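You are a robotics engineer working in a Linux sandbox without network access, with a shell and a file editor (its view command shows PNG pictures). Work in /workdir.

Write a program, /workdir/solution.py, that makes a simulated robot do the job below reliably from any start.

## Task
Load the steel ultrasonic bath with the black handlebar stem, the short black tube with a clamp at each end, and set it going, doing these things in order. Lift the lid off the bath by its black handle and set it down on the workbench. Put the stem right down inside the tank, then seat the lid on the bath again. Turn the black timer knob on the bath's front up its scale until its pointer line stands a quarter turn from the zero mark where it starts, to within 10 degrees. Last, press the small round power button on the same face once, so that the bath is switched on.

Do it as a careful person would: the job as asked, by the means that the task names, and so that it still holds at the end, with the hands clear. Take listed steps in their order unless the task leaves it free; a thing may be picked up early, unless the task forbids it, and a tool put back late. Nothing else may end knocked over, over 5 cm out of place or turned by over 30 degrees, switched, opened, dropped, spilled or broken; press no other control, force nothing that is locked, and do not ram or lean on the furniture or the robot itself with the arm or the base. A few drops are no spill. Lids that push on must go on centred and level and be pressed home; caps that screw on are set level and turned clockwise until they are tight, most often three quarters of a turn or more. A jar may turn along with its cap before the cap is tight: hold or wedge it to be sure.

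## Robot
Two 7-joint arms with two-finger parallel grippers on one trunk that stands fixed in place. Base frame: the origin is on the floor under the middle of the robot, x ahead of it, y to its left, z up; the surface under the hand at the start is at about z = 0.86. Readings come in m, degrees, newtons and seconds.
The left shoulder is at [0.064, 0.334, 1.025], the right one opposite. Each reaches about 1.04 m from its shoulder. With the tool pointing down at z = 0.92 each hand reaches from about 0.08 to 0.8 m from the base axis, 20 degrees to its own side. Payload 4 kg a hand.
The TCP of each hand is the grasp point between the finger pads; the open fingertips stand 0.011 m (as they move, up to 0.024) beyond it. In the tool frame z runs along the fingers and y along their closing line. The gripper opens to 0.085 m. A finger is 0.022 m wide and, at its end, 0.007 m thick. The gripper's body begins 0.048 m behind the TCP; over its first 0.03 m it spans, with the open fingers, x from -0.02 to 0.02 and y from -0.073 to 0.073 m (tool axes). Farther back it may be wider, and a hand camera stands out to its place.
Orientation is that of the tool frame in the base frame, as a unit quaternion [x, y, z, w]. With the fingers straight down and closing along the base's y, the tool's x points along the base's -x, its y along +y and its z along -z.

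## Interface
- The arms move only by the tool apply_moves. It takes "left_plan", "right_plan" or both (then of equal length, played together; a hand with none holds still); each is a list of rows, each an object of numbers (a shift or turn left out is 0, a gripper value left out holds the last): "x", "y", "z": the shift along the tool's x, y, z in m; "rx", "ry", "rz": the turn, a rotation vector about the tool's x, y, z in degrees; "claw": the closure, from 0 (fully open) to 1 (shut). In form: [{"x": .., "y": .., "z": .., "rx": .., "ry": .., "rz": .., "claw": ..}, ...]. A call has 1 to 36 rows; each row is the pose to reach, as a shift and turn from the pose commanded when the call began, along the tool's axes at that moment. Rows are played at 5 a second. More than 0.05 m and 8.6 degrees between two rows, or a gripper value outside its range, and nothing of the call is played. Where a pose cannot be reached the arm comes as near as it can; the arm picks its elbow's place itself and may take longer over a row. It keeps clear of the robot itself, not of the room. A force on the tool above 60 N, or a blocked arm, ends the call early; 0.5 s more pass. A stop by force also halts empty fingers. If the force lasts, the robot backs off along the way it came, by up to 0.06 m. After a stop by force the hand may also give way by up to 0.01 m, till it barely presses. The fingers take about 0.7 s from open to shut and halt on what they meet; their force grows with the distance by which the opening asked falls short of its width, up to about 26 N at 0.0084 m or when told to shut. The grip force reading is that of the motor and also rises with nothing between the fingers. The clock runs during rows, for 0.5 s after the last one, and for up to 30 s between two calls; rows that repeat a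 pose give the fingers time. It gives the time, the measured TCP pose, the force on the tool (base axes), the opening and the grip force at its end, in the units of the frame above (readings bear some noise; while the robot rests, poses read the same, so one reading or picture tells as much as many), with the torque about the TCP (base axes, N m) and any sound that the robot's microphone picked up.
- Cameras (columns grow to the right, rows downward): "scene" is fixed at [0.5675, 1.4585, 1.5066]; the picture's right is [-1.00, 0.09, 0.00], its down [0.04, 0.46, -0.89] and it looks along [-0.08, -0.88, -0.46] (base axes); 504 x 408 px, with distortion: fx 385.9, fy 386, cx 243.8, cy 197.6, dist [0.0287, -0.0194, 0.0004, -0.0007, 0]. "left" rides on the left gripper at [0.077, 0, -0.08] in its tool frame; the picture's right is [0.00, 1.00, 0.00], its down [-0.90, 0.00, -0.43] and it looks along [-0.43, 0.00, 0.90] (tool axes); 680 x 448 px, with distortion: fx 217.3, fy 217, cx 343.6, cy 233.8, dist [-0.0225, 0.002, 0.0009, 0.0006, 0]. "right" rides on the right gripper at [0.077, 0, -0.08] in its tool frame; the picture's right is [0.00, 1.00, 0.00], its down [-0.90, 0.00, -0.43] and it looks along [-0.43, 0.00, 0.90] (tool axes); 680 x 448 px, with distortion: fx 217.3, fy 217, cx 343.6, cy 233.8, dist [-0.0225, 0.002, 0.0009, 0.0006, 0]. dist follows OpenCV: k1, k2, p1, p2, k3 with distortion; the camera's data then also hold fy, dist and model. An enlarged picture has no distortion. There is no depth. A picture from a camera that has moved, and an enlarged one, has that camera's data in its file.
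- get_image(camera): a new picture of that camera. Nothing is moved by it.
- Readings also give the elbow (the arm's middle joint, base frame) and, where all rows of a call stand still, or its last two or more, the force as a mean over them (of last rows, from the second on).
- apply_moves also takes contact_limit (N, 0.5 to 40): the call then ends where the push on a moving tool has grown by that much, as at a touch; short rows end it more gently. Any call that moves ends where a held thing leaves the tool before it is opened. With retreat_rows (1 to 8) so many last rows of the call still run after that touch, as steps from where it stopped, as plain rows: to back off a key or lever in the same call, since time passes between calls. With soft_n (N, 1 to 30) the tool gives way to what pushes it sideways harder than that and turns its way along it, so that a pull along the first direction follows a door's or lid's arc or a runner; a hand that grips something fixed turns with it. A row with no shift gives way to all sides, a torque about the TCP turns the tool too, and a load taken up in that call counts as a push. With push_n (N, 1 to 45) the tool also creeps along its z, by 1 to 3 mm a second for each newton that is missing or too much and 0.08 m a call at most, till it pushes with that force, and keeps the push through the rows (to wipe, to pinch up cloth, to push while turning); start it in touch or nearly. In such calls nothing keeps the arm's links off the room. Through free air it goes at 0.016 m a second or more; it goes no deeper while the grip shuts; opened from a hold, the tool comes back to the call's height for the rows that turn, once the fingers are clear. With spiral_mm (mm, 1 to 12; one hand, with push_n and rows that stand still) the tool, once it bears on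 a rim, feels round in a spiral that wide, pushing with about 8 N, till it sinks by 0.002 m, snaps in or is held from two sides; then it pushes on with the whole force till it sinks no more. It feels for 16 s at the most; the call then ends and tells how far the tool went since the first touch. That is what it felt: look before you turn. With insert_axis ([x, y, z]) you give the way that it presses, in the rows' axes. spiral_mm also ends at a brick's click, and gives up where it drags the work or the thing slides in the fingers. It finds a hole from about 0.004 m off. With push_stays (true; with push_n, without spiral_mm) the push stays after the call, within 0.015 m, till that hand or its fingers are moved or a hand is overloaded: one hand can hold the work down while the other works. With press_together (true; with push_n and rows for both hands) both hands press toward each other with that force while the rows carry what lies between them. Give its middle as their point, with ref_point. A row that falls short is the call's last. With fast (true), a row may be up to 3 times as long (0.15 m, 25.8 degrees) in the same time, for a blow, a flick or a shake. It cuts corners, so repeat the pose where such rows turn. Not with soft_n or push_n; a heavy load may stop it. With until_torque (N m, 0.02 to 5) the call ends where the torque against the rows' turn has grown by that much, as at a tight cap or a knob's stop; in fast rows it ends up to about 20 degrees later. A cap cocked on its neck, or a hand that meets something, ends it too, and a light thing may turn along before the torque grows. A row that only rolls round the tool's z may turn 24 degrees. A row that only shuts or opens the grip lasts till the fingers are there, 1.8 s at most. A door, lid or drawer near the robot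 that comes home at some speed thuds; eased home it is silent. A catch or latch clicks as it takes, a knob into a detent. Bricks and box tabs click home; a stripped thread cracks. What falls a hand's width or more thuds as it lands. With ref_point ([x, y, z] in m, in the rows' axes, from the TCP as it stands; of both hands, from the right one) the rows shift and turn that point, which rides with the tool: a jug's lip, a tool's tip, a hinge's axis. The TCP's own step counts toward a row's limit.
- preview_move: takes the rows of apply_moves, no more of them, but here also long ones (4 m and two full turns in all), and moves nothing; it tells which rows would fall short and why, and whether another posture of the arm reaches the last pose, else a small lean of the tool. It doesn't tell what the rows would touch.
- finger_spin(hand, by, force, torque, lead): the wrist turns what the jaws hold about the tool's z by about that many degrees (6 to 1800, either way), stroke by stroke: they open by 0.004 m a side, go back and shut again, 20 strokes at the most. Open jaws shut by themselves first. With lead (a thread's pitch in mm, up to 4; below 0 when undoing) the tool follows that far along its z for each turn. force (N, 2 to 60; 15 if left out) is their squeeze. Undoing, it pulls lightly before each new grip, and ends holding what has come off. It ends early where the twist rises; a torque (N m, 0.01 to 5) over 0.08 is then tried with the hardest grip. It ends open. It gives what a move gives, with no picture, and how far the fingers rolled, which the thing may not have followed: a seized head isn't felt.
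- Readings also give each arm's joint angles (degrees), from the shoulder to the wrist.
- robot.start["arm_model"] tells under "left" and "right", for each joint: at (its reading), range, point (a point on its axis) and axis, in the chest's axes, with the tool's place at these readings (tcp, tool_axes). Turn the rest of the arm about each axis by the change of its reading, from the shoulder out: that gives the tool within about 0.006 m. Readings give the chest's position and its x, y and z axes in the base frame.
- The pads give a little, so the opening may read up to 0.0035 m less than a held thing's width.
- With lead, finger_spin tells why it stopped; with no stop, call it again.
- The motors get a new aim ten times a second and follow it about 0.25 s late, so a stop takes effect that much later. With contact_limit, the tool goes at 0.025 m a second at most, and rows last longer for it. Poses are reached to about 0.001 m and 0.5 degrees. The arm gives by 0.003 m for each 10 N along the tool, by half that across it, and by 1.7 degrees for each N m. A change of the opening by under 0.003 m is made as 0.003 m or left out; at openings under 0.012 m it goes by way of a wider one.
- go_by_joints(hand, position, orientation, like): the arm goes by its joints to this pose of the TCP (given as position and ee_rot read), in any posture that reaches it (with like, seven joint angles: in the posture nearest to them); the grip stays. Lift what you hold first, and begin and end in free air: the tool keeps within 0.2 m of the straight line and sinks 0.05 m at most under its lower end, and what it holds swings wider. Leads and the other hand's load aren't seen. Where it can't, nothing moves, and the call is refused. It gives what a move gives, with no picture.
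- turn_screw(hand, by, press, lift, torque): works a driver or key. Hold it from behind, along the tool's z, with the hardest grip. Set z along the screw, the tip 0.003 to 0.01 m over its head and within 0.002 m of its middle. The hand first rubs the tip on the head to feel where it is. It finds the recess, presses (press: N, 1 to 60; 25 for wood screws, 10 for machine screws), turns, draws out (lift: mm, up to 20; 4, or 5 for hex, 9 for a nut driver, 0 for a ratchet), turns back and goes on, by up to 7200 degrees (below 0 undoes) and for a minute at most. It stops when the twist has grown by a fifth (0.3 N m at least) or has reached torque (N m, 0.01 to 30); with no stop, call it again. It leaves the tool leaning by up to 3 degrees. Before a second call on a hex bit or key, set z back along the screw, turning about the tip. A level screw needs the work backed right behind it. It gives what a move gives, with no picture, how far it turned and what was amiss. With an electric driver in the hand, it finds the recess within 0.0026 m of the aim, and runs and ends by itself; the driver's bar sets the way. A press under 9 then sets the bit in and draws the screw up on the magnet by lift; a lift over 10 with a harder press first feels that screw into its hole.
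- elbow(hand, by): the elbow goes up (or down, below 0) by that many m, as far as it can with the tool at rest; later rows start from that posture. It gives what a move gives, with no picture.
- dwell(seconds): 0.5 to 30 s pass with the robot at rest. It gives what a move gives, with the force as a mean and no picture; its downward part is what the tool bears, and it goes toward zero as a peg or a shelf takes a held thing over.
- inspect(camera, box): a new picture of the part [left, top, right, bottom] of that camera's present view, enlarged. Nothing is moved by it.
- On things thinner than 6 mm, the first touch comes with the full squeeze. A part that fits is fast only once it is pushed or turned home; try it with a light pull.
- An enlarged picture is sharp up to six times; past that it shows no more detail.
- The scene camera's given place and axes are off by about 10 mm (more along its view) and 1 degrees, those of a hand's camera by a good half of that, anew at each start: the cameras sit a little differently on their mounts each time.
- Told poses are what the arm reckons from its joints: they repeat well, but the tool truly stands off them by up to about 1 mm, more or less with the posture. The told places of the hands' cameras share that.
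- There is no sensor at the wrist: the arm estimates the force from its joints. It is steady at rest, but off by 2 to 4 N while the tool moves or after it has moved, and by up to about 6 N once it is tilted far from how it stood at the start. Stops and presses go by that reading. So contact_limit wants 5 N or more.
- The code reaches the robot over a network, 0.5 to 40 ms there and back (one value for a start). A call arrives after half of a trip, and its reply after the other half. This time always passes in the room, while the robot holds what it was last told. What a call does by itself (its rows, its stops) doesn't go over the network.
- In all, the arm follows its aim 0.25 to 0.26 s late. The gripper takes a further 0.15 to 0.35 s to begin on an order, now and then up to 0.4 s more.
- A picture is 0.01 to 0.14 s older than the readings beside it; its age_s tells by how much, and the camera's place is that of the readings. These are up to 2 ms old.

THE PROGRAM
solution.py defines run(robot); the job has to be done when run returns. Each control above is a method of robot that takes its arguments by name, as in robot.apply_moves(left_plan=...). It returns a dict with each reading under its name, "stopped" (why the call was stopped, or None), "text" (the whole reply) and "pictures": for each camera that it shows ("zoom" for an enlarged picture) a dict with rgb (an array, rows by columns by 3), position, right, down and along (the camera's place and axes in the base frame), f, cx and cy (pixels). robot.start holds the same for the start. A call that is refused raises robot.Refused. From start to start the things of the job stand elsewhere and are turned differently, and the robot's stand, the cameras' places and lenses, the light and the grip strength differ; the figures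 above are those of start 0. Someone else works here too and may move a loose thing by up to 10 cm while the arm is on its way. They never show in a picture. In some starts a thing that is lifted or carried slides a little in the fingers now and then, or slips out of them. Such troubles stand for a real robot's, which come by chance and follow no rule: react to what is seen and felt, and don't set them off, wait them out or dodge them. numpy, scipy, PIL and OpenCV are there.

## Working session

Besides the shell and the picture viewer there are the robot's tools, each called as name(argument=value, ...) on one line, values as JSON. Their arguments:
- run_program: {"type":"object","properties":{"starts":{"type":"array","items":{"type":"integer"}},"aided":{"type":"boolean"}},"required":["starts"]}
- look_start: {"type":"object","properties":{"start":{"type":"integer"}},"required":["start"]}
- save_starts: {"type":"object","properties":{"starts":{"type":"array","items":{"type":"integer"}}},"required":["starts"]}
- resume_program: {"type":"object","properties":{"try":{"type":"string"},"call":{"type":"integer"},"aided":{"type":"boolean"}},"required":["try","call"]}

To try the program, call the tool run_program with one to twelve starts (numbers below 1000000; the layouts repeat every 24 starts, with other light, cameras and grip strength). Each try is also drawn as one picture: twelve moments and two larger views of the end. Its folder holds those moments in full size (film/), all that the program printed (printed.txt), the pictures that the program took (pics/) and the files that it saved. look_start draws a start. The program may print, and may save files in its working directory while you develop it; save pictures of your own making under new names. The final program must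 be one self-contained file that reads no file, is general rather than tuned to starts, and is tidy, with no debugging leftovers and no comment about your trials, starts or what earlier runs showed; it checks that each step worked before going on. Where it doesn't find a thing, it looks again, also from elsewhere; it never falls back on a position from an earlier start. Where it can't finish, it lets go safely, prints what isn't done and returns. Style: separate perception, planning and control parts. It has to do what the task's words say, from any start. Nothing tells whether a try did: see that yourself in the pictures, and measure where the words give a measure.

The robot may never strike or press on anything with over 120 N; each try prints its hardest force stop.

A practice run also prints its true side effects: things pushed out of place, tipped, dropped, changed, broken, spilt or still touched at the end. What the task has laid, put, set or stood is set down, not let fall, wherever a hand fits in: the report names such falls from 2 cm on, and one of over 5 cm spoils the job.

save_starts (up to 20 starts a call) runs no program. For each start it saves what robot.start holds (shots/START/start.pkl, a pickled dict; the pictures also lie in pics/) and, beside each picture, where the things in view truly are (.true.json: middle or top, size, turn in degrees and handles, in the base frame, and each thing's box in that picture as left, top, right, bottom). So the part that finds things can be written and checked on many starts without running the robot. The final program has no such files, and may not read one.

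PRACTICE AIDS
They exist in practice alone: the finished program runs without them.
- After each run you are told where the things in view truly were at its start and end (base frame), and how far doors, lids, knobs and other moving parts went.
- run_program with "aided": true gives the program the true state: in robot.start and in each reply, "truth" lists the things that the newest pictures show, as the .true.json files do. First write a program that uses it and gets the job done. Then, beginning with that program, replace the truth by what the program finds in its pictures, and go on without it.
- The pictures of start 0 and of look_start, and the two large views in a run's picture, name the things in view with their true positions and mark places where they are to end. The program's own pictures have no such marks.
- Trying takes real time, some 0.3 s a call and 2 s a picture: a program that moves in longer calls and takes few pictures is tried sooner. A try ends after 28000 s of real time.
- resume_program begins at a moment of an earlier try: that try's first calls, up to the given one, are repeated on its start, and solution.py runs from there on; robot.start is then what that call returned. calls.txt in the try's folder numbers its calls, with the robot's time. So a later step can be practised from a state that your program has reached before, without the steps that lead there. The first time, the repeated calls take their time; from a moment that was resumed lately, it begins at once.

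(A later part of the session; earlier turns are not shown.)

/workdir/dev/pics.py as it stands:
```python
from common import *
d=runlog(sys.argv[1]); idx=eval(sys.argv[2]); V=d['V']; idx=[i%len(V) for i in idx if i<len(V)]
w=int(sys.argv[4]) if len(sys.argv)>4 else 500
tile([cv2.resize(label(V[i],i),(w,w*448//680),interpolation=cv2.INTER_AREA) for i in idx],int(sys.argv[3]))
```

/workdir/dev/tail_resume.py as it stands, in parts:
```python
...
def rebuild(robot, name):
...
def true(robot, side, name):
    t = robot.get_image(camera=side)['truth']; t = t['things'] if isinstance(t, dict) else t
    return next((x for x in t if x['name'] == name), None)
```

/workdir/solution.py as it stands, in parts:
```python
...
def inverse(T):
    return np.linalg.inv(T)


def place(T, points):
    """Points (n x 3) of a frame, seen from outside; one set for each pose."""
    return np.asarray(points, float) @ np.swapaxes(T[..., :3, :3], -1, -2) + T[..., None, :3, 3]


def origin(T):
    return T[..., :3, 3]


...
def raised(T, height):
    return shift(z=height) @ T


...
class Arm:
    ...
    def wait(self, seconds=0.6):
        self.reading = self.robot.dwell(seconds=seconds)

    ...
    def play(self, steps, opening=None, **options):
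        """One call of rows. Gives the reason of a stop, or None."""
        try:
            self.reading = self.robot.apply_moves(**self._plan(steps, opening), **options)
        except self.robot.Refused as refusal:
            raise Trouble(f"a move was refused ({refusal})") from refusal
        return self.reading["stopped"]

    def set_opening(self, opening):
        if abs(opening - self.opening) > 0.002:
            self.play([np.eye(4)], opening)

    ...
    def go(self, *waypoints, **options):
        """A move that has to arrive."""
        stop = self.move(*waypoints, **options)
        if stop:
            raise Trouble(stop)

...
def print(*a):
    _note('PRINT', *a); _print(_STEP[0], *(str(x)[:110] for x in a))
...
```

```bash
cd /workdir && cut -c1-200 runs/016_start6/notes.txt | sed -n '10,200p' | grep -v "0.00 \[0. 0. 0.\]"
```

```text
  picture 7 t=39.8 by survey
  picture 8 t=42.8 by survey
  picture 9 t=46.6 by survey
    calibrate 0.8598561354947548
    search_bath 0.83 [741.2 291.9 859.9] y-79.2 t0.0  
    fit_edges 0.71 [741.9 292.4 859.9] y-79.0 t0.0  moved [-0.4  0.8  0. ] y0.2 t0.0
    search_stem 0.52 [463.5 477.9 880.9] y-13.9 t0.0 0.031 
STEP lid_is_off 46.6 calls 19
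    way to look: 104 ways, merit -10.7, end [ 710.   356.2 1134.8] y-64.0 t165.0 [ -5.  40. -10.  23.   6. 102.  64.] 
  picture 10 t=75.2 by views
    search_lid 0.05 [544.5 279.9 859.9] y-91.7 t0.0  
    search_lid 0.74 [ 739.5  292.9 1039.9] y-79.5 t0.0  
  -> False
STEP take_off_lid 75.2 calls 23
    way to carry the lid: 42 ways, merit 2.4, end [527.4 579.2 941.7] y-19.0 t160.0 [ 4. 41. -8. 24. 12. 96. 73.] 
  picture 11 t=86.1 by watch
    fit_edges 0.99 [ 739.9  292.6 1039.9] y-79.5 t0.0  moved [0.4 0.3 0. ] y0.0 t0.0
  picture 12 t=87.6 by watch
    fit_edges 0.97 [ 739.6  292.5 1039.9] y-79.5 t0.0  moved [ 0.1 -0.2  0. ] y0.0 t0.0
    felt: left [-0.   0.1 -0.7] [0.4 0.1 3.1]
    pinch 0.0076 [ 0.4 -0.8 -0.2]
    felt: left [ 0.5  0.2 -0.9] [ 0.2 -1.1 -0.3]
    stop (call 41) stopped in row 13 (left hand): the force on the tool changed by as much as was asked; the commanded pose now lies on the row's line, as far along as t
    felt: left [-0.3  0.3 -5.1] [ 0.6 -0.1  2.3]
  -> None
STEP lid_is_off 109.0 calls 42
    way to look: 217 ways, merit -6.9, end [ 472.7  634.9 1134.8] y-31.3 t165.0 [-41.  17.  -4.  61.  -1.  86.  68.] 
  picture 13 t=118.0 by views
    search_lid 0.87 [531.5 593.5 859.9] y-18.3 t0.0  
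  -> True
STEP stem_is_in 118.0 calls 49
    way to look: 239 ways, merit -10.1, end [ 308.7  592.8 1140.8] y-45.0 t165.0 [-50.  -4.   0.  86.  -4.  84.  94.] 
  picture 14 t=124.8 by views
    search_stem 0.64 [468.7 477.8 880.9] y-13.2 t0.0 0.031 
  -> False
STEP load_stem 124.8 calls 54
    way to the stem: 48 ways, merit 31.3, end [429.7 487.  888.6] y-13.2 t165.0 [-38.   4.  -7.  78. -10.  87.  44.] (0.056,)
  picture 15 t=136.1 by watch
    fit_stem 0.64 [457.7 479.6 880.9] y-13.6 t0.0 0.031 moved [-11.1  -0.8   0. ] y-0.4 t0.0
  picture 16 t=137.6 by watch
    fit_stem 0.80 [454.5 480.2 880.9] y-13.5 t0.0 0.031 moved [-3.3 -0.1  0. ] y0.1 t0.0
  picture 17 t=139.2 by watch
    fit_stem 0.80 [454.5 480.2 880.9] y-13.5 t0.0 0.031 moved [ 0. -0.  0.] y-0.1 t0.0
    felt: left [-0.4 -0.1 -0.4] [ 0.5 -0.2  1.9]
    pinch 0.0308 [1.2 0.1 1.9]
  picture 18 t=145.4 by pick_up_stem
    fit_held_stem 0.93 [450.7 479.9 951.4] y-13.4 t4.0 0.031 moved [-3.3 -1.4  0.8] y-0.1 t3.8
    refused go_by_joints it found no way there; nothing moved
    way to the tank: 2 ways, merit -60.1, end [ 747.6  326.6 1009.2] y-85.3 t153.3 [13. 43.  2. 24. 28. 98. 84.] 
  picture 19 t=155.1 by load_stem
    fit_edges 0.71 [740.1 293.  859.9] y-79.6 t0.0  moved [-0.9 -1.7  0. ] y-0.6 t0.0
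    fit_held_stem 0.87 [ 745.6  304.5 1129.8] y-79.8 t40.5 0.031 moved [ 0.7  0.5 -0.5] y0.1 t0.2
    stop (call 78) stopped in row 5 (left hand): the force on the tool changed by as much as was asked; the commanded pose now lies on the row's line, as far along as th
    felt: left [-0.4  0.5 -7. ] [-0.3  1.2 -0.9]
  -> None
STEP stem_is_in 167.5 calls 80
    way to look: 139 ways, merit -8.1, end [ 710.   356.2 1134.8] y-64.0 t165.0 [ -5.  40.  -7.  24.   4. 102.  64.] 
  picture 20 t=176.3 by views
    search_stem 0.37 [642.9 402.3 880.9] y98.4 t0.0 0.031 
    search_stem 0.72 [749.8 321.3 937.9] y97.4 t0.0 0.04 
    search_stem 0.33 [ 680.4  316.2 1057.9] y-79.6 t0.0 0.04 
    fit_edges 0.87 [740.6 294.3 859.9] y-79.6 t0.0  moved [-2.  -0.9  0. ] y-0.6 t0.0
  -> True
STEP lid_is_seated 176.3 calls 87
    way to look: 220 ways, merit -6.2, end [ 485.8  649.1 1140.8] y-51.1 t165.0 [-41.  20.  -5.  57.  -0.  88.  88.] 
  picture 21 t=186.3 by views
    search_lid 0.91 [531.4 593.3 859.9] y-18.3 t0.0  
  -> False
STEP seat_lid 186.3 calls 92
    way to carry the lid: 8 ways, merit 8.4, end [ 721.9  288.6 1121.7] y-79.0 t160.0 [-18.  20.   2.  58.  15.  89.  39.] 
  picture 22 t=197.8 by watch
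    fit_edges 0.67 [516.6 597.  859.9] y-18.3 t0.0  moved [-15.2  -1.2   0. ] y0.0 t0.0
  picture 23 t=199.3 by watch
    fit_edges 0.00 [516.6 597.  859.9] y-18.3 t0.0  moved [-0. -0.  0.] y0.0 t0.0
PRINT Trouble: the lid is no longer where it was.
STEP lid_is_seated 201.7 calls 101
    way to look: 220 ways, merit -7.0, end [ 470.3  630.1 1134.8] y-31.7 t165.0 [-37.  16.   0.  62.  -2.  86.  68.] 
  picture 24 t=207.4 by views
    search_lid 0.94 [443.3 630.9 859.9] y-20.0 t0.0  
  -> False
STEP seat_lid 207.4 calls 106
    way to carry the lid: 8 ways, merit 8.4, end [ 721.9  288.6 1121.7] y-79.0 t160.0 [-27.  10.   2.  72.  13.  83.  49.] 
  picture 25 t=217.4 by watch
    fit_edges 1.00 [442.2 631.2 859.9] y-20.0 t0.0  moved [-1.2 -0.1  0. ] y-0.0 t0.0
  picture 26 t=218.9 by watch
    fit_edges 0.99 [442.2 631.  859.9] y-20.0 t0.0  moved [ 0.  -0.2  0. ] y-0.0 t0.0
    felt: left [-0.8 -0.6 -0.7] [-0.2  0.7  0.3]
    pinch 0.0076 [-0.2  1.4  0.4]
    felt: left [ 0.  -0.7  0.7] [ 0.7  0.1 -1.1]
    stop (call 126) stopped in row 11 (left hand): the force on the tool changed by as much as was asked; the commanded pose now lies on the row's line, as far along as t
    felt: left [-0.5 -0.5 -7.1] [-0.4 -0.5  2.2]
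  -> None
STEP lid_is_seated 243.7 calls 127
    way to look: 104 ways, merit -9.4, end [ 710.   356.2 1134.8] y-64.0 t165.0 [ -6.  40. -11.  24.   6. 102.  64.] 
  picture 27 t=250.8 by views
    search_lid 0.04 [544.  279.2 859.9] y-89.9 t0.0  
    search_lid 0.79 [ 741.4  293.9 1039.9] y-78.4 t0.0  
  -> True
STEP timer_is_set 250.8 calls 134
    way to look: 102 ways, merit -15.1, end [ 632.4  162.6 1002.2] y-159.3 t135.0 [ 23.  10.   1.  86.  16.  41. 137.] 
  picture 28 t=262.4 by views
  picture 29 t=262.4 by read_panel
    fit_edges 0.79 [741.6 295.5 859.9] y-78.2 t0.0  moved [-3.1  0.3  0. ] y0.8 t0.0
    pointer_angle 0.10010043112924905
    display_is_lit False
  -> False
STEP turn_knob 262.4 calls 140
    way to the knob: 3 ways, merit 41.1, end [635.3 233.5 903.1] y-4.5 t136.9 [ 31.  12.   7.  80.  29.  61. -40.] (np.float64(7.5), np.float64(20.0))
    felt: left [-0.4 -0.2 -0.6] [-1.1 -0.2  1.3]
    pinch 0.0232 [-1.5  2.   2. ]
    pinch 0.0232 [-0.4  2.3  1.5]
    pinch 0.0232 [-0.5  1.9  1.7]
    pinch 0.0232 [-1.4  1.4  1.3]
    pinch 0.0232 [-0.8  3.4  1.6]
    pinch 0.0237 [-1.5  1.9  1.7]
    pinch 0.0232 [-1.9  1.7  0.8]
    pinch 0.0232 [-0.2  1.9  0.7]
  -> None
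STEP timer_is_set 345.0 calls 191
    way to look: 102 ways, merit -17.0, end [ 632.4  162.6 1002.2] y-159.3 t135.0 [ 22.  10.   0.  86.  16.  41. 136.] 
  picture 30 t=363.4 by views
  picture 31 t=363.4 by read_panel
    fit_edges 0.79 [742.  295.7 859.9] y-78.2 t0.0  moved [-3.2  0.7  0. ] y0.8 t0.0
    pointer_angle 80.01101342545304
    display_is_lit False
  -> False
STEP turn_knob 363.4 calls 199
    way to the knob: 3 ways, merit 39.9, end [635.2 234.  903.2] y-2.7 t137.8 [ 30.  12.   6.  80.  29.  61. -40.] (np.float64(7.5), np.float64(17.5))
    felt: left [0.1 0.2 0.1] [-1.3  0.1  0.8]
    pinch 0.0232 [-0.9  2.7  0.5]
    heard (call 207) click
  -> None
STEP timer_is_set 391.9 calls 211
    way to look: 102 ways, merit -17.0, end [ 632.4  162.6 1002.2] y-159.3 t135.0 [ 21.  10.  -1.  86.  16.  42. 137.] 
  picture 32 t=410.9 by views
  picture 33 t=410.9 by read_panel
    fit_edges 0.80 [741.7 295.5 859.9] y-78.3 t0.0  moved [-3.   0.4  0. ] y0.7 t0.0
    pointer_angle 90.34995456697652
    display_is_lit False
  -> True
STEP bath_is_on 410.9 calls 219
  picture 34 t=410.9 by views
  picture 35 t=410.9 by read_panel
    fit_edges 0.81 [741.8 295.6 859.9] y-78.3 t0.0  moved [-3.1  0.5  0. ] y0.8 t0.0
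    pointer_angle 89.47862758054282
    display_is_lit False
  -> False
STEP press_button 410.9 calls 221
    way to the button: 10 ways, merit 38.0, end [646.7 181.  901.1] y-163.3 t148.5 [ 16.  17.  -3.  69.   8.  64. 146.] 
    heard (call 228) click
  -> None
STEP bath_is_on 428.7 calls 228
    way to look: 102 ways, merit -12.2, end [627.  163.2 975.8] y-163.8 t150.0 [ 19.  18.  -2.  66.   8.  67. 145.] 
  picture 36 t=438.6 by views
  picture 37 t=438.6 by read_panel
    fit_edges 0.87 [741.4 295.3 859.9] y-78.4 t0.0  moved [-2.9  0.1  0. ] y0.6 t0.0
    pointer_angle 89.77866472518502
    display_is_lit True
  -> True
PRINT The job is done.
real 493 cpu 80
```

```bash
cd /workdir/dev && python pics.py 016_start0 '[17,18,19,20,27,28,29,30,31]' 3 600; cd ..; tail -22 runs/016_start1/calls.txt | cut -c1-220; sed -n '120,200p' runs/016_start0/notes.txt | cut -c1-180 | grep -v "0.00 \[0. 0. 0.\]"
```

```text
204 337.3 s get_image
205 338.9 s dwell
206 338.9 s get_image
207 340.1 s apply_moves
208 342.0 s apply_moves
209 343.6 s apply_moves
210 345.6 s apply_moves
211 347.1 s apply_moves
212 349.0 s apply_moves
213 350.0 s go_by_joints
214 350.1 s preview_move
215 352.0 s apply_moves
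216 358.6 s apply_moves
217 359.9 s apply_moves
218 361.2 s apply_moves
219 364.3 s apply_moves
220 366.0 s apply_moves
221 368.0 s go_by_joints
222 368.0 s preview_move
223 369.9 s apply_moves
224 369.9 s get_image
225 372.6 s apply_moves
PRINT Trouble: the arm has no way to the tank.
    way to lay the thing back: 1 ways, merit 0.0, end [ 250.6 -154.9  888.4] y-57.2 t155.0 [-41. -21. -75.  84.   5. 101. -89.] 
STEP stem_is_in 268.7 calls 156
    way to look: 231 ways, merit -7.2, end [ 228.5 -127.6 1141.7] y-66.7 t180.0 [  47.   -6.   -3.   86.   -0.  100. -116.] 
  picture 30 t=276.7 by views
    search_stem 0.78 [ 272.4 -190.4  881.2] y-57.3 t0.0 0.031 
  -> False
STEP load_stem 276.7 calls 161
    way to the stem: 48 ways, merit 33.0, end [ 250.1 -155.6  888.4] y-57.3 t155.0 [-40. -21. -74.  85.   5. 101. -90.] (0.056,)
  picture 31 t=288.5 by watch
    fit_stem 0.83 [ 272.1 -190.5  881.2] y-57.1 t0.0 0.031 moved [-0.1 -0.3  0. ] y0.1 t0.0
  picture 32 t=290.0 by watch
    fit_stem 0.81 [ 272.3 -190.4  881.2] y-57.2 t0.0 0.031 moved [0.  0.2 0. ] y-0.1 t0.0
    felt: left [ 0.4 -0.9  0.1] [1.  1.3 2.4]
    pinch 0.0307 [1.7 1.  1.7]
  picture 33 t=296.3 by pick_up_stem
    fit_held_stem 0.95 [ 270.7 -190.4  950.5] y-56.7 t1.9 0.031 moved [-0.4 -1.4 -0.6] y0.3 t1.8
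    stop (call 176) stopped in row 7 (right hand): the held thing left the tool; the commanded pose is now the measured one
    heard (call 176) thud
PRINT Trouble: stopped in row 7 (right hand): the held thing left the tool; the commanded pose is now the measured one.
STEP stem_is_in 301.0 calls 176
    way to look: 139 ways, merit -10.2, end [ 177.2 -128.2 1135. ] y-18.3 t165.0 [ 28. -23. -19.  97.  -6.  89. -65.] 
  picture 34 t=308.2 by views
    search_stem 0.82 [ 234.3 -228.9  881.2] y-104.2 t0.0 0.031 
  -> False
STEP load_stem 308.2 calls 181
    way to the stem: 48 ways, merit 32.0, end [ 244.2 -190.1  888.9] y75.8 t165.0 [ 41.  -2.  -5.  84.   7. 111.  32.] (0.056,)
  picture 35 t=321.7 by watch
    fit_stem 0.82 [ 235.1 -228.6  881.2] y-103.3 t0.0 0.031 moved [-0.5  0.6  0. ] y0.9 t0.0
  picture 36 t=323.3 by watch
    fit_stem 0.83 [ 235.  -228.4  881.2] y-103.2 t0.0 0.031 moved [-0.1 -0.1  0. ] y0.1 t0.0
    felt: left [-0.   0.1  0.5] [0.  1.2 1.3]
    pinch 0.0307 [1.  2.1 1.1]
  picture 37 t=330.8 by pick_up_stem
    fit_held_stem 0.93 [ 235.1 -226.2  953.7] y-104.0 t2.5 0.031 moved [-2.7 -0.1  2.7] y-0.5 t2.1
    way to the tank: 2 ways, merit -58.7, end [ 759.8 -259.8 1001.9] y62.4 t162.4 [ -5.  42. -14.  23.  -6.  94.  57.] 
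  picture 38 t=342.0 by load_stem
    fit_edges 0.96 [ 752.1 -281.2  860.2] y-123.2 t0.0  moved [1.4 1.  0. ] y-0.3 t0.0
    fit_held_stem 0.82 [ 752.1 -274.6 1135.1] y-98.0 t64.6 0.031 moved [ -6.    4.9 -17.1] y1.9 t22.9
    refused go_by_joints it found no way there; nothing moved
    refused go_by_joints it found no way there; nothing moved
    way to the tank: 2 ways, merit -62.1, end [ 755.9 -275.8 1013.8] y57.8 t172.0 [ 4. 40. -5. 25.  7. 95. 53.] 
  picture 39 t=348.6 by load_stem
    fit_edges 0.96 [ 752.  -281.1  860.2] y-123.1 t0.0  moved [1.4 0.8 0. ] y-0.2 t0.0
    fit_held_stem 0.78 [ 739.2 -297.  1130.9] y-107.4 t53.4 0.031 moved [ 0.9 -6.3 -0.5] y-4.6 t3.9
    refused go_by_joints it found no way there; nothing moved
    way to the tank: 2 ways, merit -61.0, end [ 751.9 -287.  1011.5] y60.6 t171.1 [ 5. 39. -4. 24.  9. 95. 57.] 
  picture 40 t=354.4 by load_stem
    fit_edges 0.90 [ 751.9 -281.1  860.2] y-123.2 t0.0  moved [1.4 0.7 0. ] y-0.3 t0.0
    fit_held_stem 0.90 [ 749.9 -301.1 1131.6] y-85.2 t65.5 0.031 moved [  7.8   0.4 -16.3] y1.1 t16.1
PRINT Trouble: the stem keeps sliding in the fingers.
    way to lay the thing back: 1 ways, merit 0.0, end [ 244.2 -189.4  888.9] y76.8 t165.0 [ 33.  -2. -13.  84.   8. 111.  32.] 
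STEP stem_is_in 371.8 calls 225
    way to look: 231 ways, merit -7.3, end [ 233.2 -305.8 1133.4] y90.9 t165.0 [ 26. -30.  11. 101.   2.  94.  75.] 
  picture 41 t=377.9 by views
    search_stem 0.94 [ 235.1 -229.5  881.2] y-103.3 t0.0 0.031 
  -> False
STEP load_stem 377.9 calls 230
    way to the stem: 48 ways, merit 32.0, end [ 244.3 -190.5  888.9] y76.7 t165.0 [ 39.  -2.  -8.  84.   8. 111.  32.] (0.056,)
  picture 42 t=388.7 by watch
    fit_stem 0.82 [ 234.9 -228.5  881.2] y-102.7 t0.0 0.031 moved [-0.9 -0.5  0. ] y0.6 t0.0
  picture 43 t=390.2 by watch
    fit_stem 0.84 [ 235.  -228.7  881.2] y-102.6 t0.0 0.031 moved [0.2 0.2 0. ] y0.1 t0.0
    felt: left [-0.1  0.7 -0.2] [1.2 0.8 2.3]
    pinch 0.0307 [1.9 1.3 2.6]
  picture 44 t=397.5 by pick_up_stem
    fit_held_stem 0.93 [ 235.2 -225.5  953.5] y-103.1 t1.6 0.031 moved [-3.4 -0.   2.4] y-0.3 t1.7
    way to the tank: 2 ways, merit -57.1, end [ 753.7 -269.2 1001.4] y62.3 t164.3 [ -5.  41. -14.  24.  -5.  95.  57.] 
  picture 45 t=407.9 by load_stem
    fit_edges 0.92 [ 751.8 -280.9  860.2] y-123.2 t0.0  moved [1.3 0.6 0. ] y-0.3 t0.0
    fit_held_stem 0.71 [ 745.6 -278.7 1135.7] y-103.3 t63.9 0.031 moved [-10.8   1.9 -13.3] y-1.1 t24.7
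    refused go_by_joints it found no way there; nothing moved
    refused go_by_joints it found no way there; nothing moved
    way to the tank: 2 ways, merit -62.4, end [ 757.8 -272.8 1013.8] y58.1 t171.7 [ 4. 40. -6. 24.  6. 95. 53.] 
  picture 46 t=414.5 by load_stem
```

View /workdir/view/t.png

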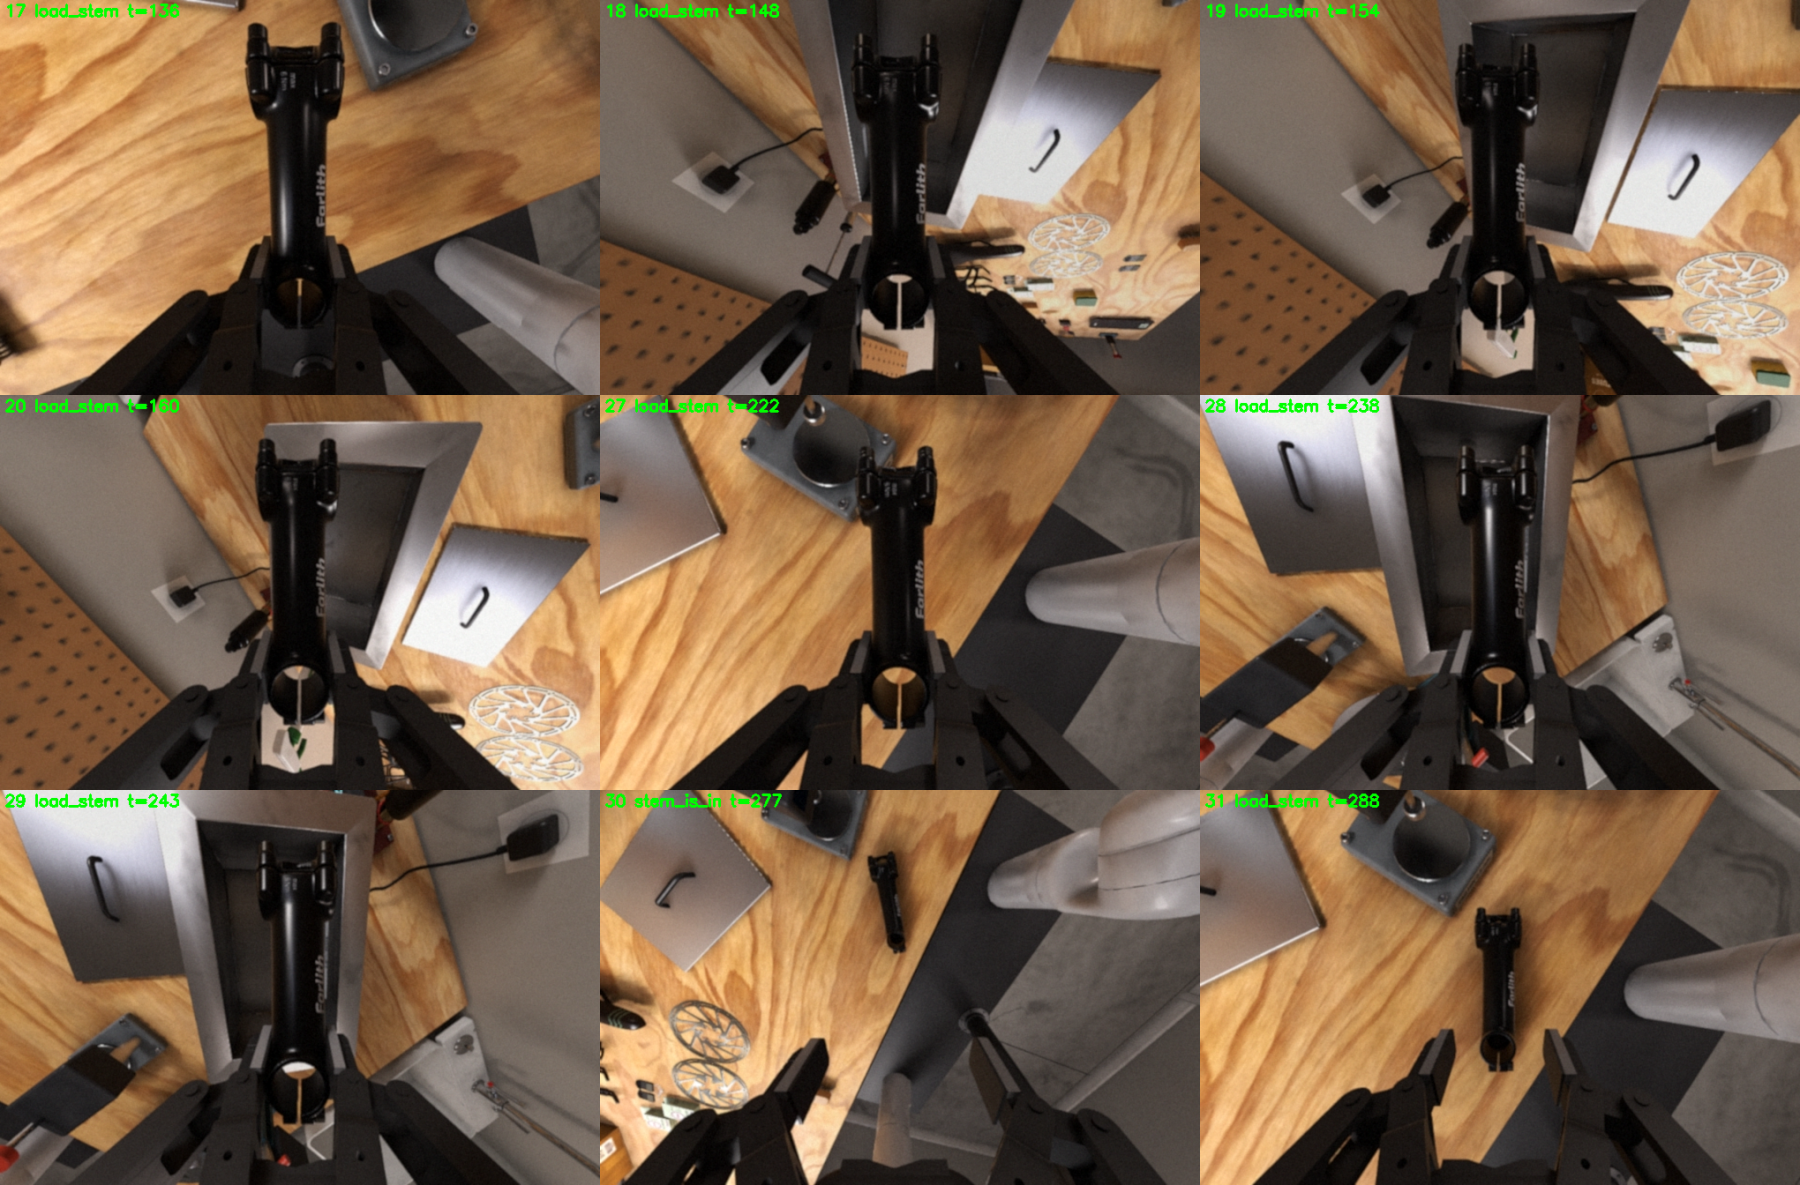

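```bash
cd /workdir && ls runs/016_start1/film runs/016_start1 | head -40; sed -n '198,226p' runs/016_start1/calls.txt | tr '\n' ';'
```

```text
runs/016_start1:
calls.txt
film
film.png
log.pkl
notes.txt
pics
printed.txt
solution.py

runs/016_start1/film:
00_0s.png
01_22s.png
02_64s.png
03_84s.png
04_102s.png
05_124s.png
06_156s.png
07_189s.png
08_227s.png
09_268s.png
10_319s.png
11_373s.png
198 327.6 s get_image;199 330.9 s apply_moves;200 334.0 s go_by_joints;201 334.0 s preview_move;202 335.1 s apply_moves;203 337.3 s apply_moves;204 337.3 s get_image;205 338.9 s dwell;206 338.9 s get_image;207 340.1 s apply_moves;208 342.0 s apply_moves;209 343.6 s apply_moves;210 345.6 s apply_moves;211 347.1 s apply_moves;212 349.0 s apply_moves;213 350.0 s go_by_joints;214 350.1 s preview_move;215 352.0 s apply_moves;216 358.6 s apply_moves;217 359.9 s apply_moves;218 361.2 s apply_moves;219 364.3 s apply_moves;220 366.0 s apply_moves;221 368.0 s go_by_joints;222 368.0 s preview_move;223 369.9 s apply_moves;224 369.9 s get_image;225 372.6 s apply_moves;
```

View /workdir/runs/016_start1/film.png

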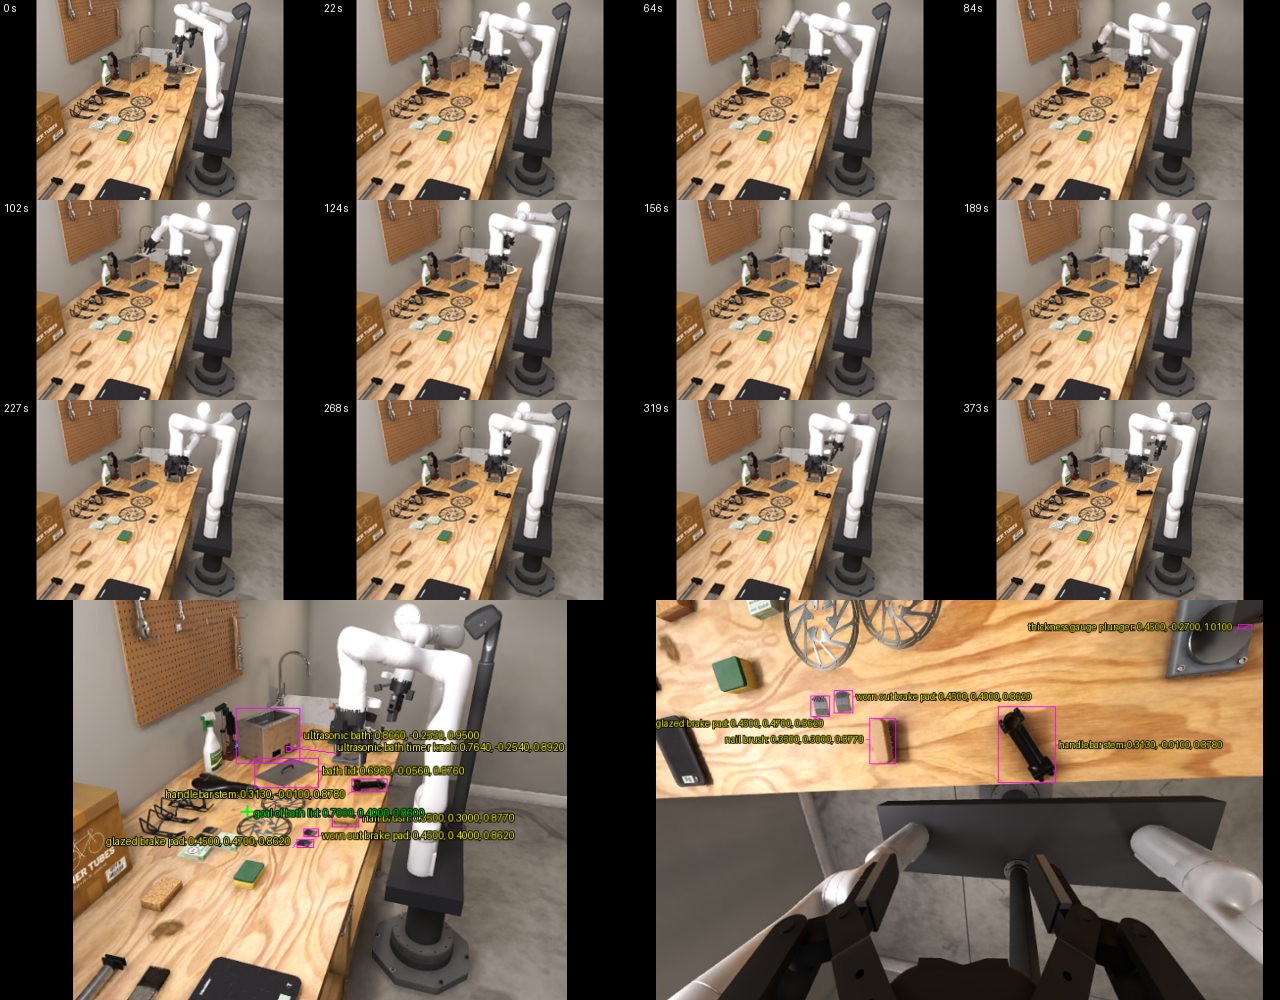

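```bash
cd /workdir && cat > dev/x2.py <<'EOF'

def run(robot):
    job, d = rebuild(robot, '016_start1'); arm, world = job.arm, job.world
    print(robot.start['stopped'], robot.start['right_width'], robot.start['right_grip_force'], origin(arm.tool))
    for i in range(2):
        t = true(robot, 'right', 'handlebar stem'); arm.wait(); print(t, arm.opening)
    arm.go(raised(arm.tool, 0.1)); print(true(robot, 'right', 'handlebar stem'), arm.opening)
EOF
cat src/*.py dev/tail_resume.py dev/x2.py > solution.py; grep -n "" runs/016_start6/calls.txt | sed -n '70,82p'
```

```text
70:70 148.5 s apply_moves
71:71 150.4 s apply_moves
72:72 154.2 s go_by_joints
73:73 154.2 s preview_move
74:74 155.1 s apply_moves
75:75 155.1 s get_image
76:76 163.6 s apply_moves
77:77 165.3 s apply_moves
78:78 166.4 s apply_moves
79:79 167.5 s dwell
80:80 170.4 s apply_moves
81:81 171.3 s apply_moves
82:82 173.0 s apply_moves
```

resume_program(try="016_start1", call=211, aided=true)

```text
start 1: the program ran to its end; ended at 364 s after 6 calls; force stops 0; side effects: none; picture: runs/017_start1/film.png
truly, at the start (base frame, m): bath lid middle [0.866, -0.255, 1.056], turned -110.0 degrees; plywood workbench top [0.7, 0.4, 0.86], turned -90.0 degrees; handlebar stem middle [0.442, -0.08, 0.881], turned 26.0 degrees; ultrasonic bath middle [0.866, -0.255, 0.95], turned -110.0 degrees; ultrasonic bath timer knob middle [0.764, -0.254, 0.892], turned to 0.0 degrees (shut 0.0, open 270.0); thickness gauge plunger middle [0.45, -0.27, 1.01], slid to -0.0 (shut 0.0, open 0.03); thickness gauge power button middle [0.43, -0.292, 0.955], slid to -0.0 (shut 0.0, open 0.003); nail brush middle [0.35, 0.3, 0.877], turned 0.0 degrees
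truly, at the end (base frame, m): bath lid middle [0.698, -0.056, 0.876], turned -109.0 degrees; plywood workbench top [0.7, 0.4, 0.86], turned -90.0 degrees; handlebar stem middle [0.382, -0.124, 0.881], turned 25.0 degrees; ultrasonic bath middle [0.866, -0.255, 0.95], turned -110.0 degrees; ultrasonic bath timer knob middle [0.764, -0.254, 0.892], turned to 0.0 degrees (shut 0.0, open 270.0); nail brush middle [0.35, 0.3, 0.877], turned 0.0 degrees; thickness gauge plunger middle [0.45, -0.27, 1.01], slid to -0.0 (shut 0.0, open 0.03); glazed brake pad middle [0.45, 0.47, 0.862], turned -90.0 degrees; thickness gauge power button middle [0.43, -0.292, 0.955], slid to -0.0 (shut 0.0, open 0.003); worn out brake pad middle [0.45, 0.4, 0.862], turned -90.0 degrees; rotors drawer middle [0.486, 0.136, 0.746], slid to 0.0 (shut 0.0, open 0.36)
truly, parts that move: ultrasonic bath timer knob turns from 0 (shut) to 270 (open) degrees: 0 at the start, 0 to 0 on the way, 0 at the end; thickness gauge plunger slides from 0 (shut) to 30 (open) mm: -0 at the start, -0 to -0 on the way, -0 at the end; thickness gauge power button slides from 0 (shut) to 3 (open) mm: -0 at the start, -0 to -0 on the way, -0 at the end; feeler arm turns from -3 (shut) to 105 (open) degrees: 105 at the start, 105 to 105 on the way, 105 at the end; run-out handwheel turns from 0 (shut) to 360 (open) degrees: 60 at the start, 60 to 60 on the way, 60 at the end; run-out zero button slides from 0 (shut) to 3 (open) mm: -0 at the start, -0 to -0 on the way, -0 at the end; rotors drawer slides from 0 (shut) to 360 (open) mm: 0 at the start, 0 to 0 on the way, 0 at the end; shock pump handle slides from 0 (shut) to 90 (open) mm: 0 at the start, 0 to 0 on the way, 0 at the end
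None 0.0 19.2 [0.2826 0.0386 1.006 ]
{'name': 'handlebar stem', 'centre': [0.382, -0.124, 0.881], 'size': [0.144, 0.041, 0.042], 'yaw': 25.0, 'tilt': 0, 'foot_top_z': [0.86, 0.902]} 0.0
{'name': 'handlebar stem', 'centre': [0.382, -0.124, 0.881], 'size': [0.144, 0.041, 0.042], 'yaw': 25.0, 'tilt': 0, 'foot_top_z': [0.86, 0.902]} 0.0
{'name': 'handlebar stem', 'centre': [0.382, -0.124, 0.881], 'size': [0.144, 0.041, 0.042], 'yaw': 25.0, 'tilt': 0, 'foot_top_z': [0.86, 0.902]} 0.0
```

```bash
cd /workdir && cat > dev/x2.py <<'EOF'

def run(robot):
    job, d = rebuild(robot, '016_start6'); arm, world = job.arm, job.world
    def rep(tag):
        t = true(robot, 'left', 'handlebar stem'); print(tag, origin(arm.tool), arm.force, arm.opening, t and (place(inverse(world.bath), [t['centre']])[0], t['yaw'], t['tilt'], t['foot_top_z']))
    arm.wait(); rep('start')
    for k in range(3):
        arm.play([inverse(arm.tool) @ raised(arm.tool, -0.0015)] * 3); rep('press')
    arm.set_opening(0.037); rep('open'); arm.wait(1.5); rep('later')
    arm.go(raised(arm.tool, 0.1), step=0.01); rep('up')
EOF
cat src/*.py dev/tail_resume.py dev/x2.py > solution.py
```

```text
(no output)
```

resume_program(try="016_start6", call=77, aided=true)

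```text
start 6: the program crashed; ended at 187 s after 13 calls; force stops 0; side effects: none; picture: runs/018_start6/film.png
truly, at the start (base frame, m): bath lid middle [0.74, 0.293, 1.056], turned -79.0 degrees; plywood workbench top [0.7, 0.95, 0.86], turned -90.0 degrees; handlebar stem middle [0.453, 0.48, 0.881], turned -14.0 degrees; ultrasonic bath middle [0.74, 0.293, 0.95], turned -80.0 degrees; ultrasonic bath timer knob middle [0.652, 0.242, 0.892], turned to 0.0 degrees (shut 0.0, open 270.0); ultrasonic bath power button middle [0.669, 0.184, 0.886], slid to -0.0 (shut 0.0, open 0.002); thickness gauge plunger middle [0.45, 0.28, 1.01], slid to -0.0 (shut 0.0, open 0.03); thickness gauge power button middle [0.43, 0.258, 0.955], slid to -0.0 (shut 0.0, open 0.003); run-out zero button middle [0.57, -0.088, 0.96], slid to -0.0 (shut 0.0, open 0.003); run-out handwheel middle [0.418, 0.016, 0.895], turned to 60.0 degrees (shut 0.0, open 360.0); feeler arm middle [0.601, 0.02, 1.025], turned to 105.0 degrees (shut -3.0, open 105.0)
truly, at the end (base frame, m): bath lid middle [0.531, 0.593, 0.876], turned -19.0 degrees; plywood workbench top [0.7, 0.95, 0.86], turned -90.0 degrees; handlebar stem middle [0.749, 0.316, 0.941], turned -82.0 degrees; ultrasonic bath middle [0.74, 0.293, 0.95], turned -80.0 degrees; ultrasonic bath timer knob middle [0.652, 0.242, 0.892], turned to 0.0 degrees (shut 0.0, open 270.0); ultrasonic bath cord middle [0.985, 0.264, 0.929]; thickness gauge plunger middle [0.45, 0.28, 1.01], slid to -0.0 (shut 0.0, open 0.03); shock pump handle middle [1.05, 0.42, 1.102], slid to 0.0 (shut 0.0, open 0.09); spray bottle middle [1.03, 0.573, 0.995], turned -90.0 degrees; spray bottle trigger middle [1.03, 0.609, 1.085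], turned to -0.0 degrees (shut 0.0, open 20.0); ultrasonic bath plug middle [1.147, 0.21, 1.02], turned -90.0 degrees; rags drawer middle [0.486, 0.189, 0.746], slid to 0.0 (shut 0.0, open 0.36); greasy sprocket middle [0.73, -0.07, 0.861], turned -90.0 degrees
truly, parts that move: ultrasonic bath timer knob turns from 0 (shut) to 270 (open) degrees: 0 at the start, 0 to 0 on the way, 0 at the end; ultrasonic bath power button slides from 0 (shut) to 2 (open) mm: -0 at the start, -0 to -0 on the way, -0 at the end; thickness gauge plunger slides from 0 (shut) to 30 (open) mm: -0 at the start, -0 to -0 on the way, -0 at the end; thickness gauge power button slides from 0 (shut) to 3 (open) mm: -0 at the start, -0 to -0 on the way, -0 at the end; run-out zero button slides from 0 (shut) to 3 (open) mm: -0 at the start, -0 to -0 on the way, -0 at the end; run-out handwheel turns from 0 (shut) to 360 (open) degrees: 60 at the start, 60 to 60 on the way, 60 at the end; feeler arm turns from -3 (shut) to 105 (open) degrees: 105 at the start, 105 to 105 on the way, 105 at the end; rags drawer slides from 0 (shut) to 360 (open) mm: 0 at the start, 0 to 0 on the way, 0 at the end
start [0.7476 0.3266 1.0151] [-0.1 -0.4  0.5] 0.0308 (array([-0.0067,  0.0106,  0.1241]), -83.0, 41, [0.919, 1.048])
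press [0.7475 0.3268 1.0149] [0.1 0.3 2.8] 0.0308 (array([-0.0067,  0.0106,  0.1231]), -83.0, 40, [0.919, 1.048])
press [0.7474 0.3265 1.015 ] [-0.2 -0.1  3.7] 0.0308 (array([-0.0067,  0.0106,  0.1231]), -83.0, 41, [0.919, 1.048])
press [0.7474 0.3267 1.0148] [-0.7  0.2  5.6] 0.0308 (array([-0.0067,  0.0106,  0.1231]), -83.0, 40, [0.919, 1.048])
open [0.7474 0.3266 1.0148] [ 0.1 -1.   0.4] 0.0368 (array([-0.0218,  0.0115,  0.0811]), -82.0, 0, [0.92, 0.962])
later [0.7474 0.3266 1.0148] [-0.3 -1.   0.5] 0.0368 (array([-0.0218,  0.0115,  0.0811]), -82.0, 0, [0.92, 0.962])
Traceback (most recent call last):
  File "solution.py", line 1928, in run
    arm.go(raised(arm.tool, 0.1), step=0.01); rep('up')
    ~~~~~~^^^^^^^^^^^^^^^^^^^^^^^^^^^^^^^^^^
  File "solution.py", line 1402, in go
    raise Trouble(stop)
<run_path>.Trouble: the arm fell short
```

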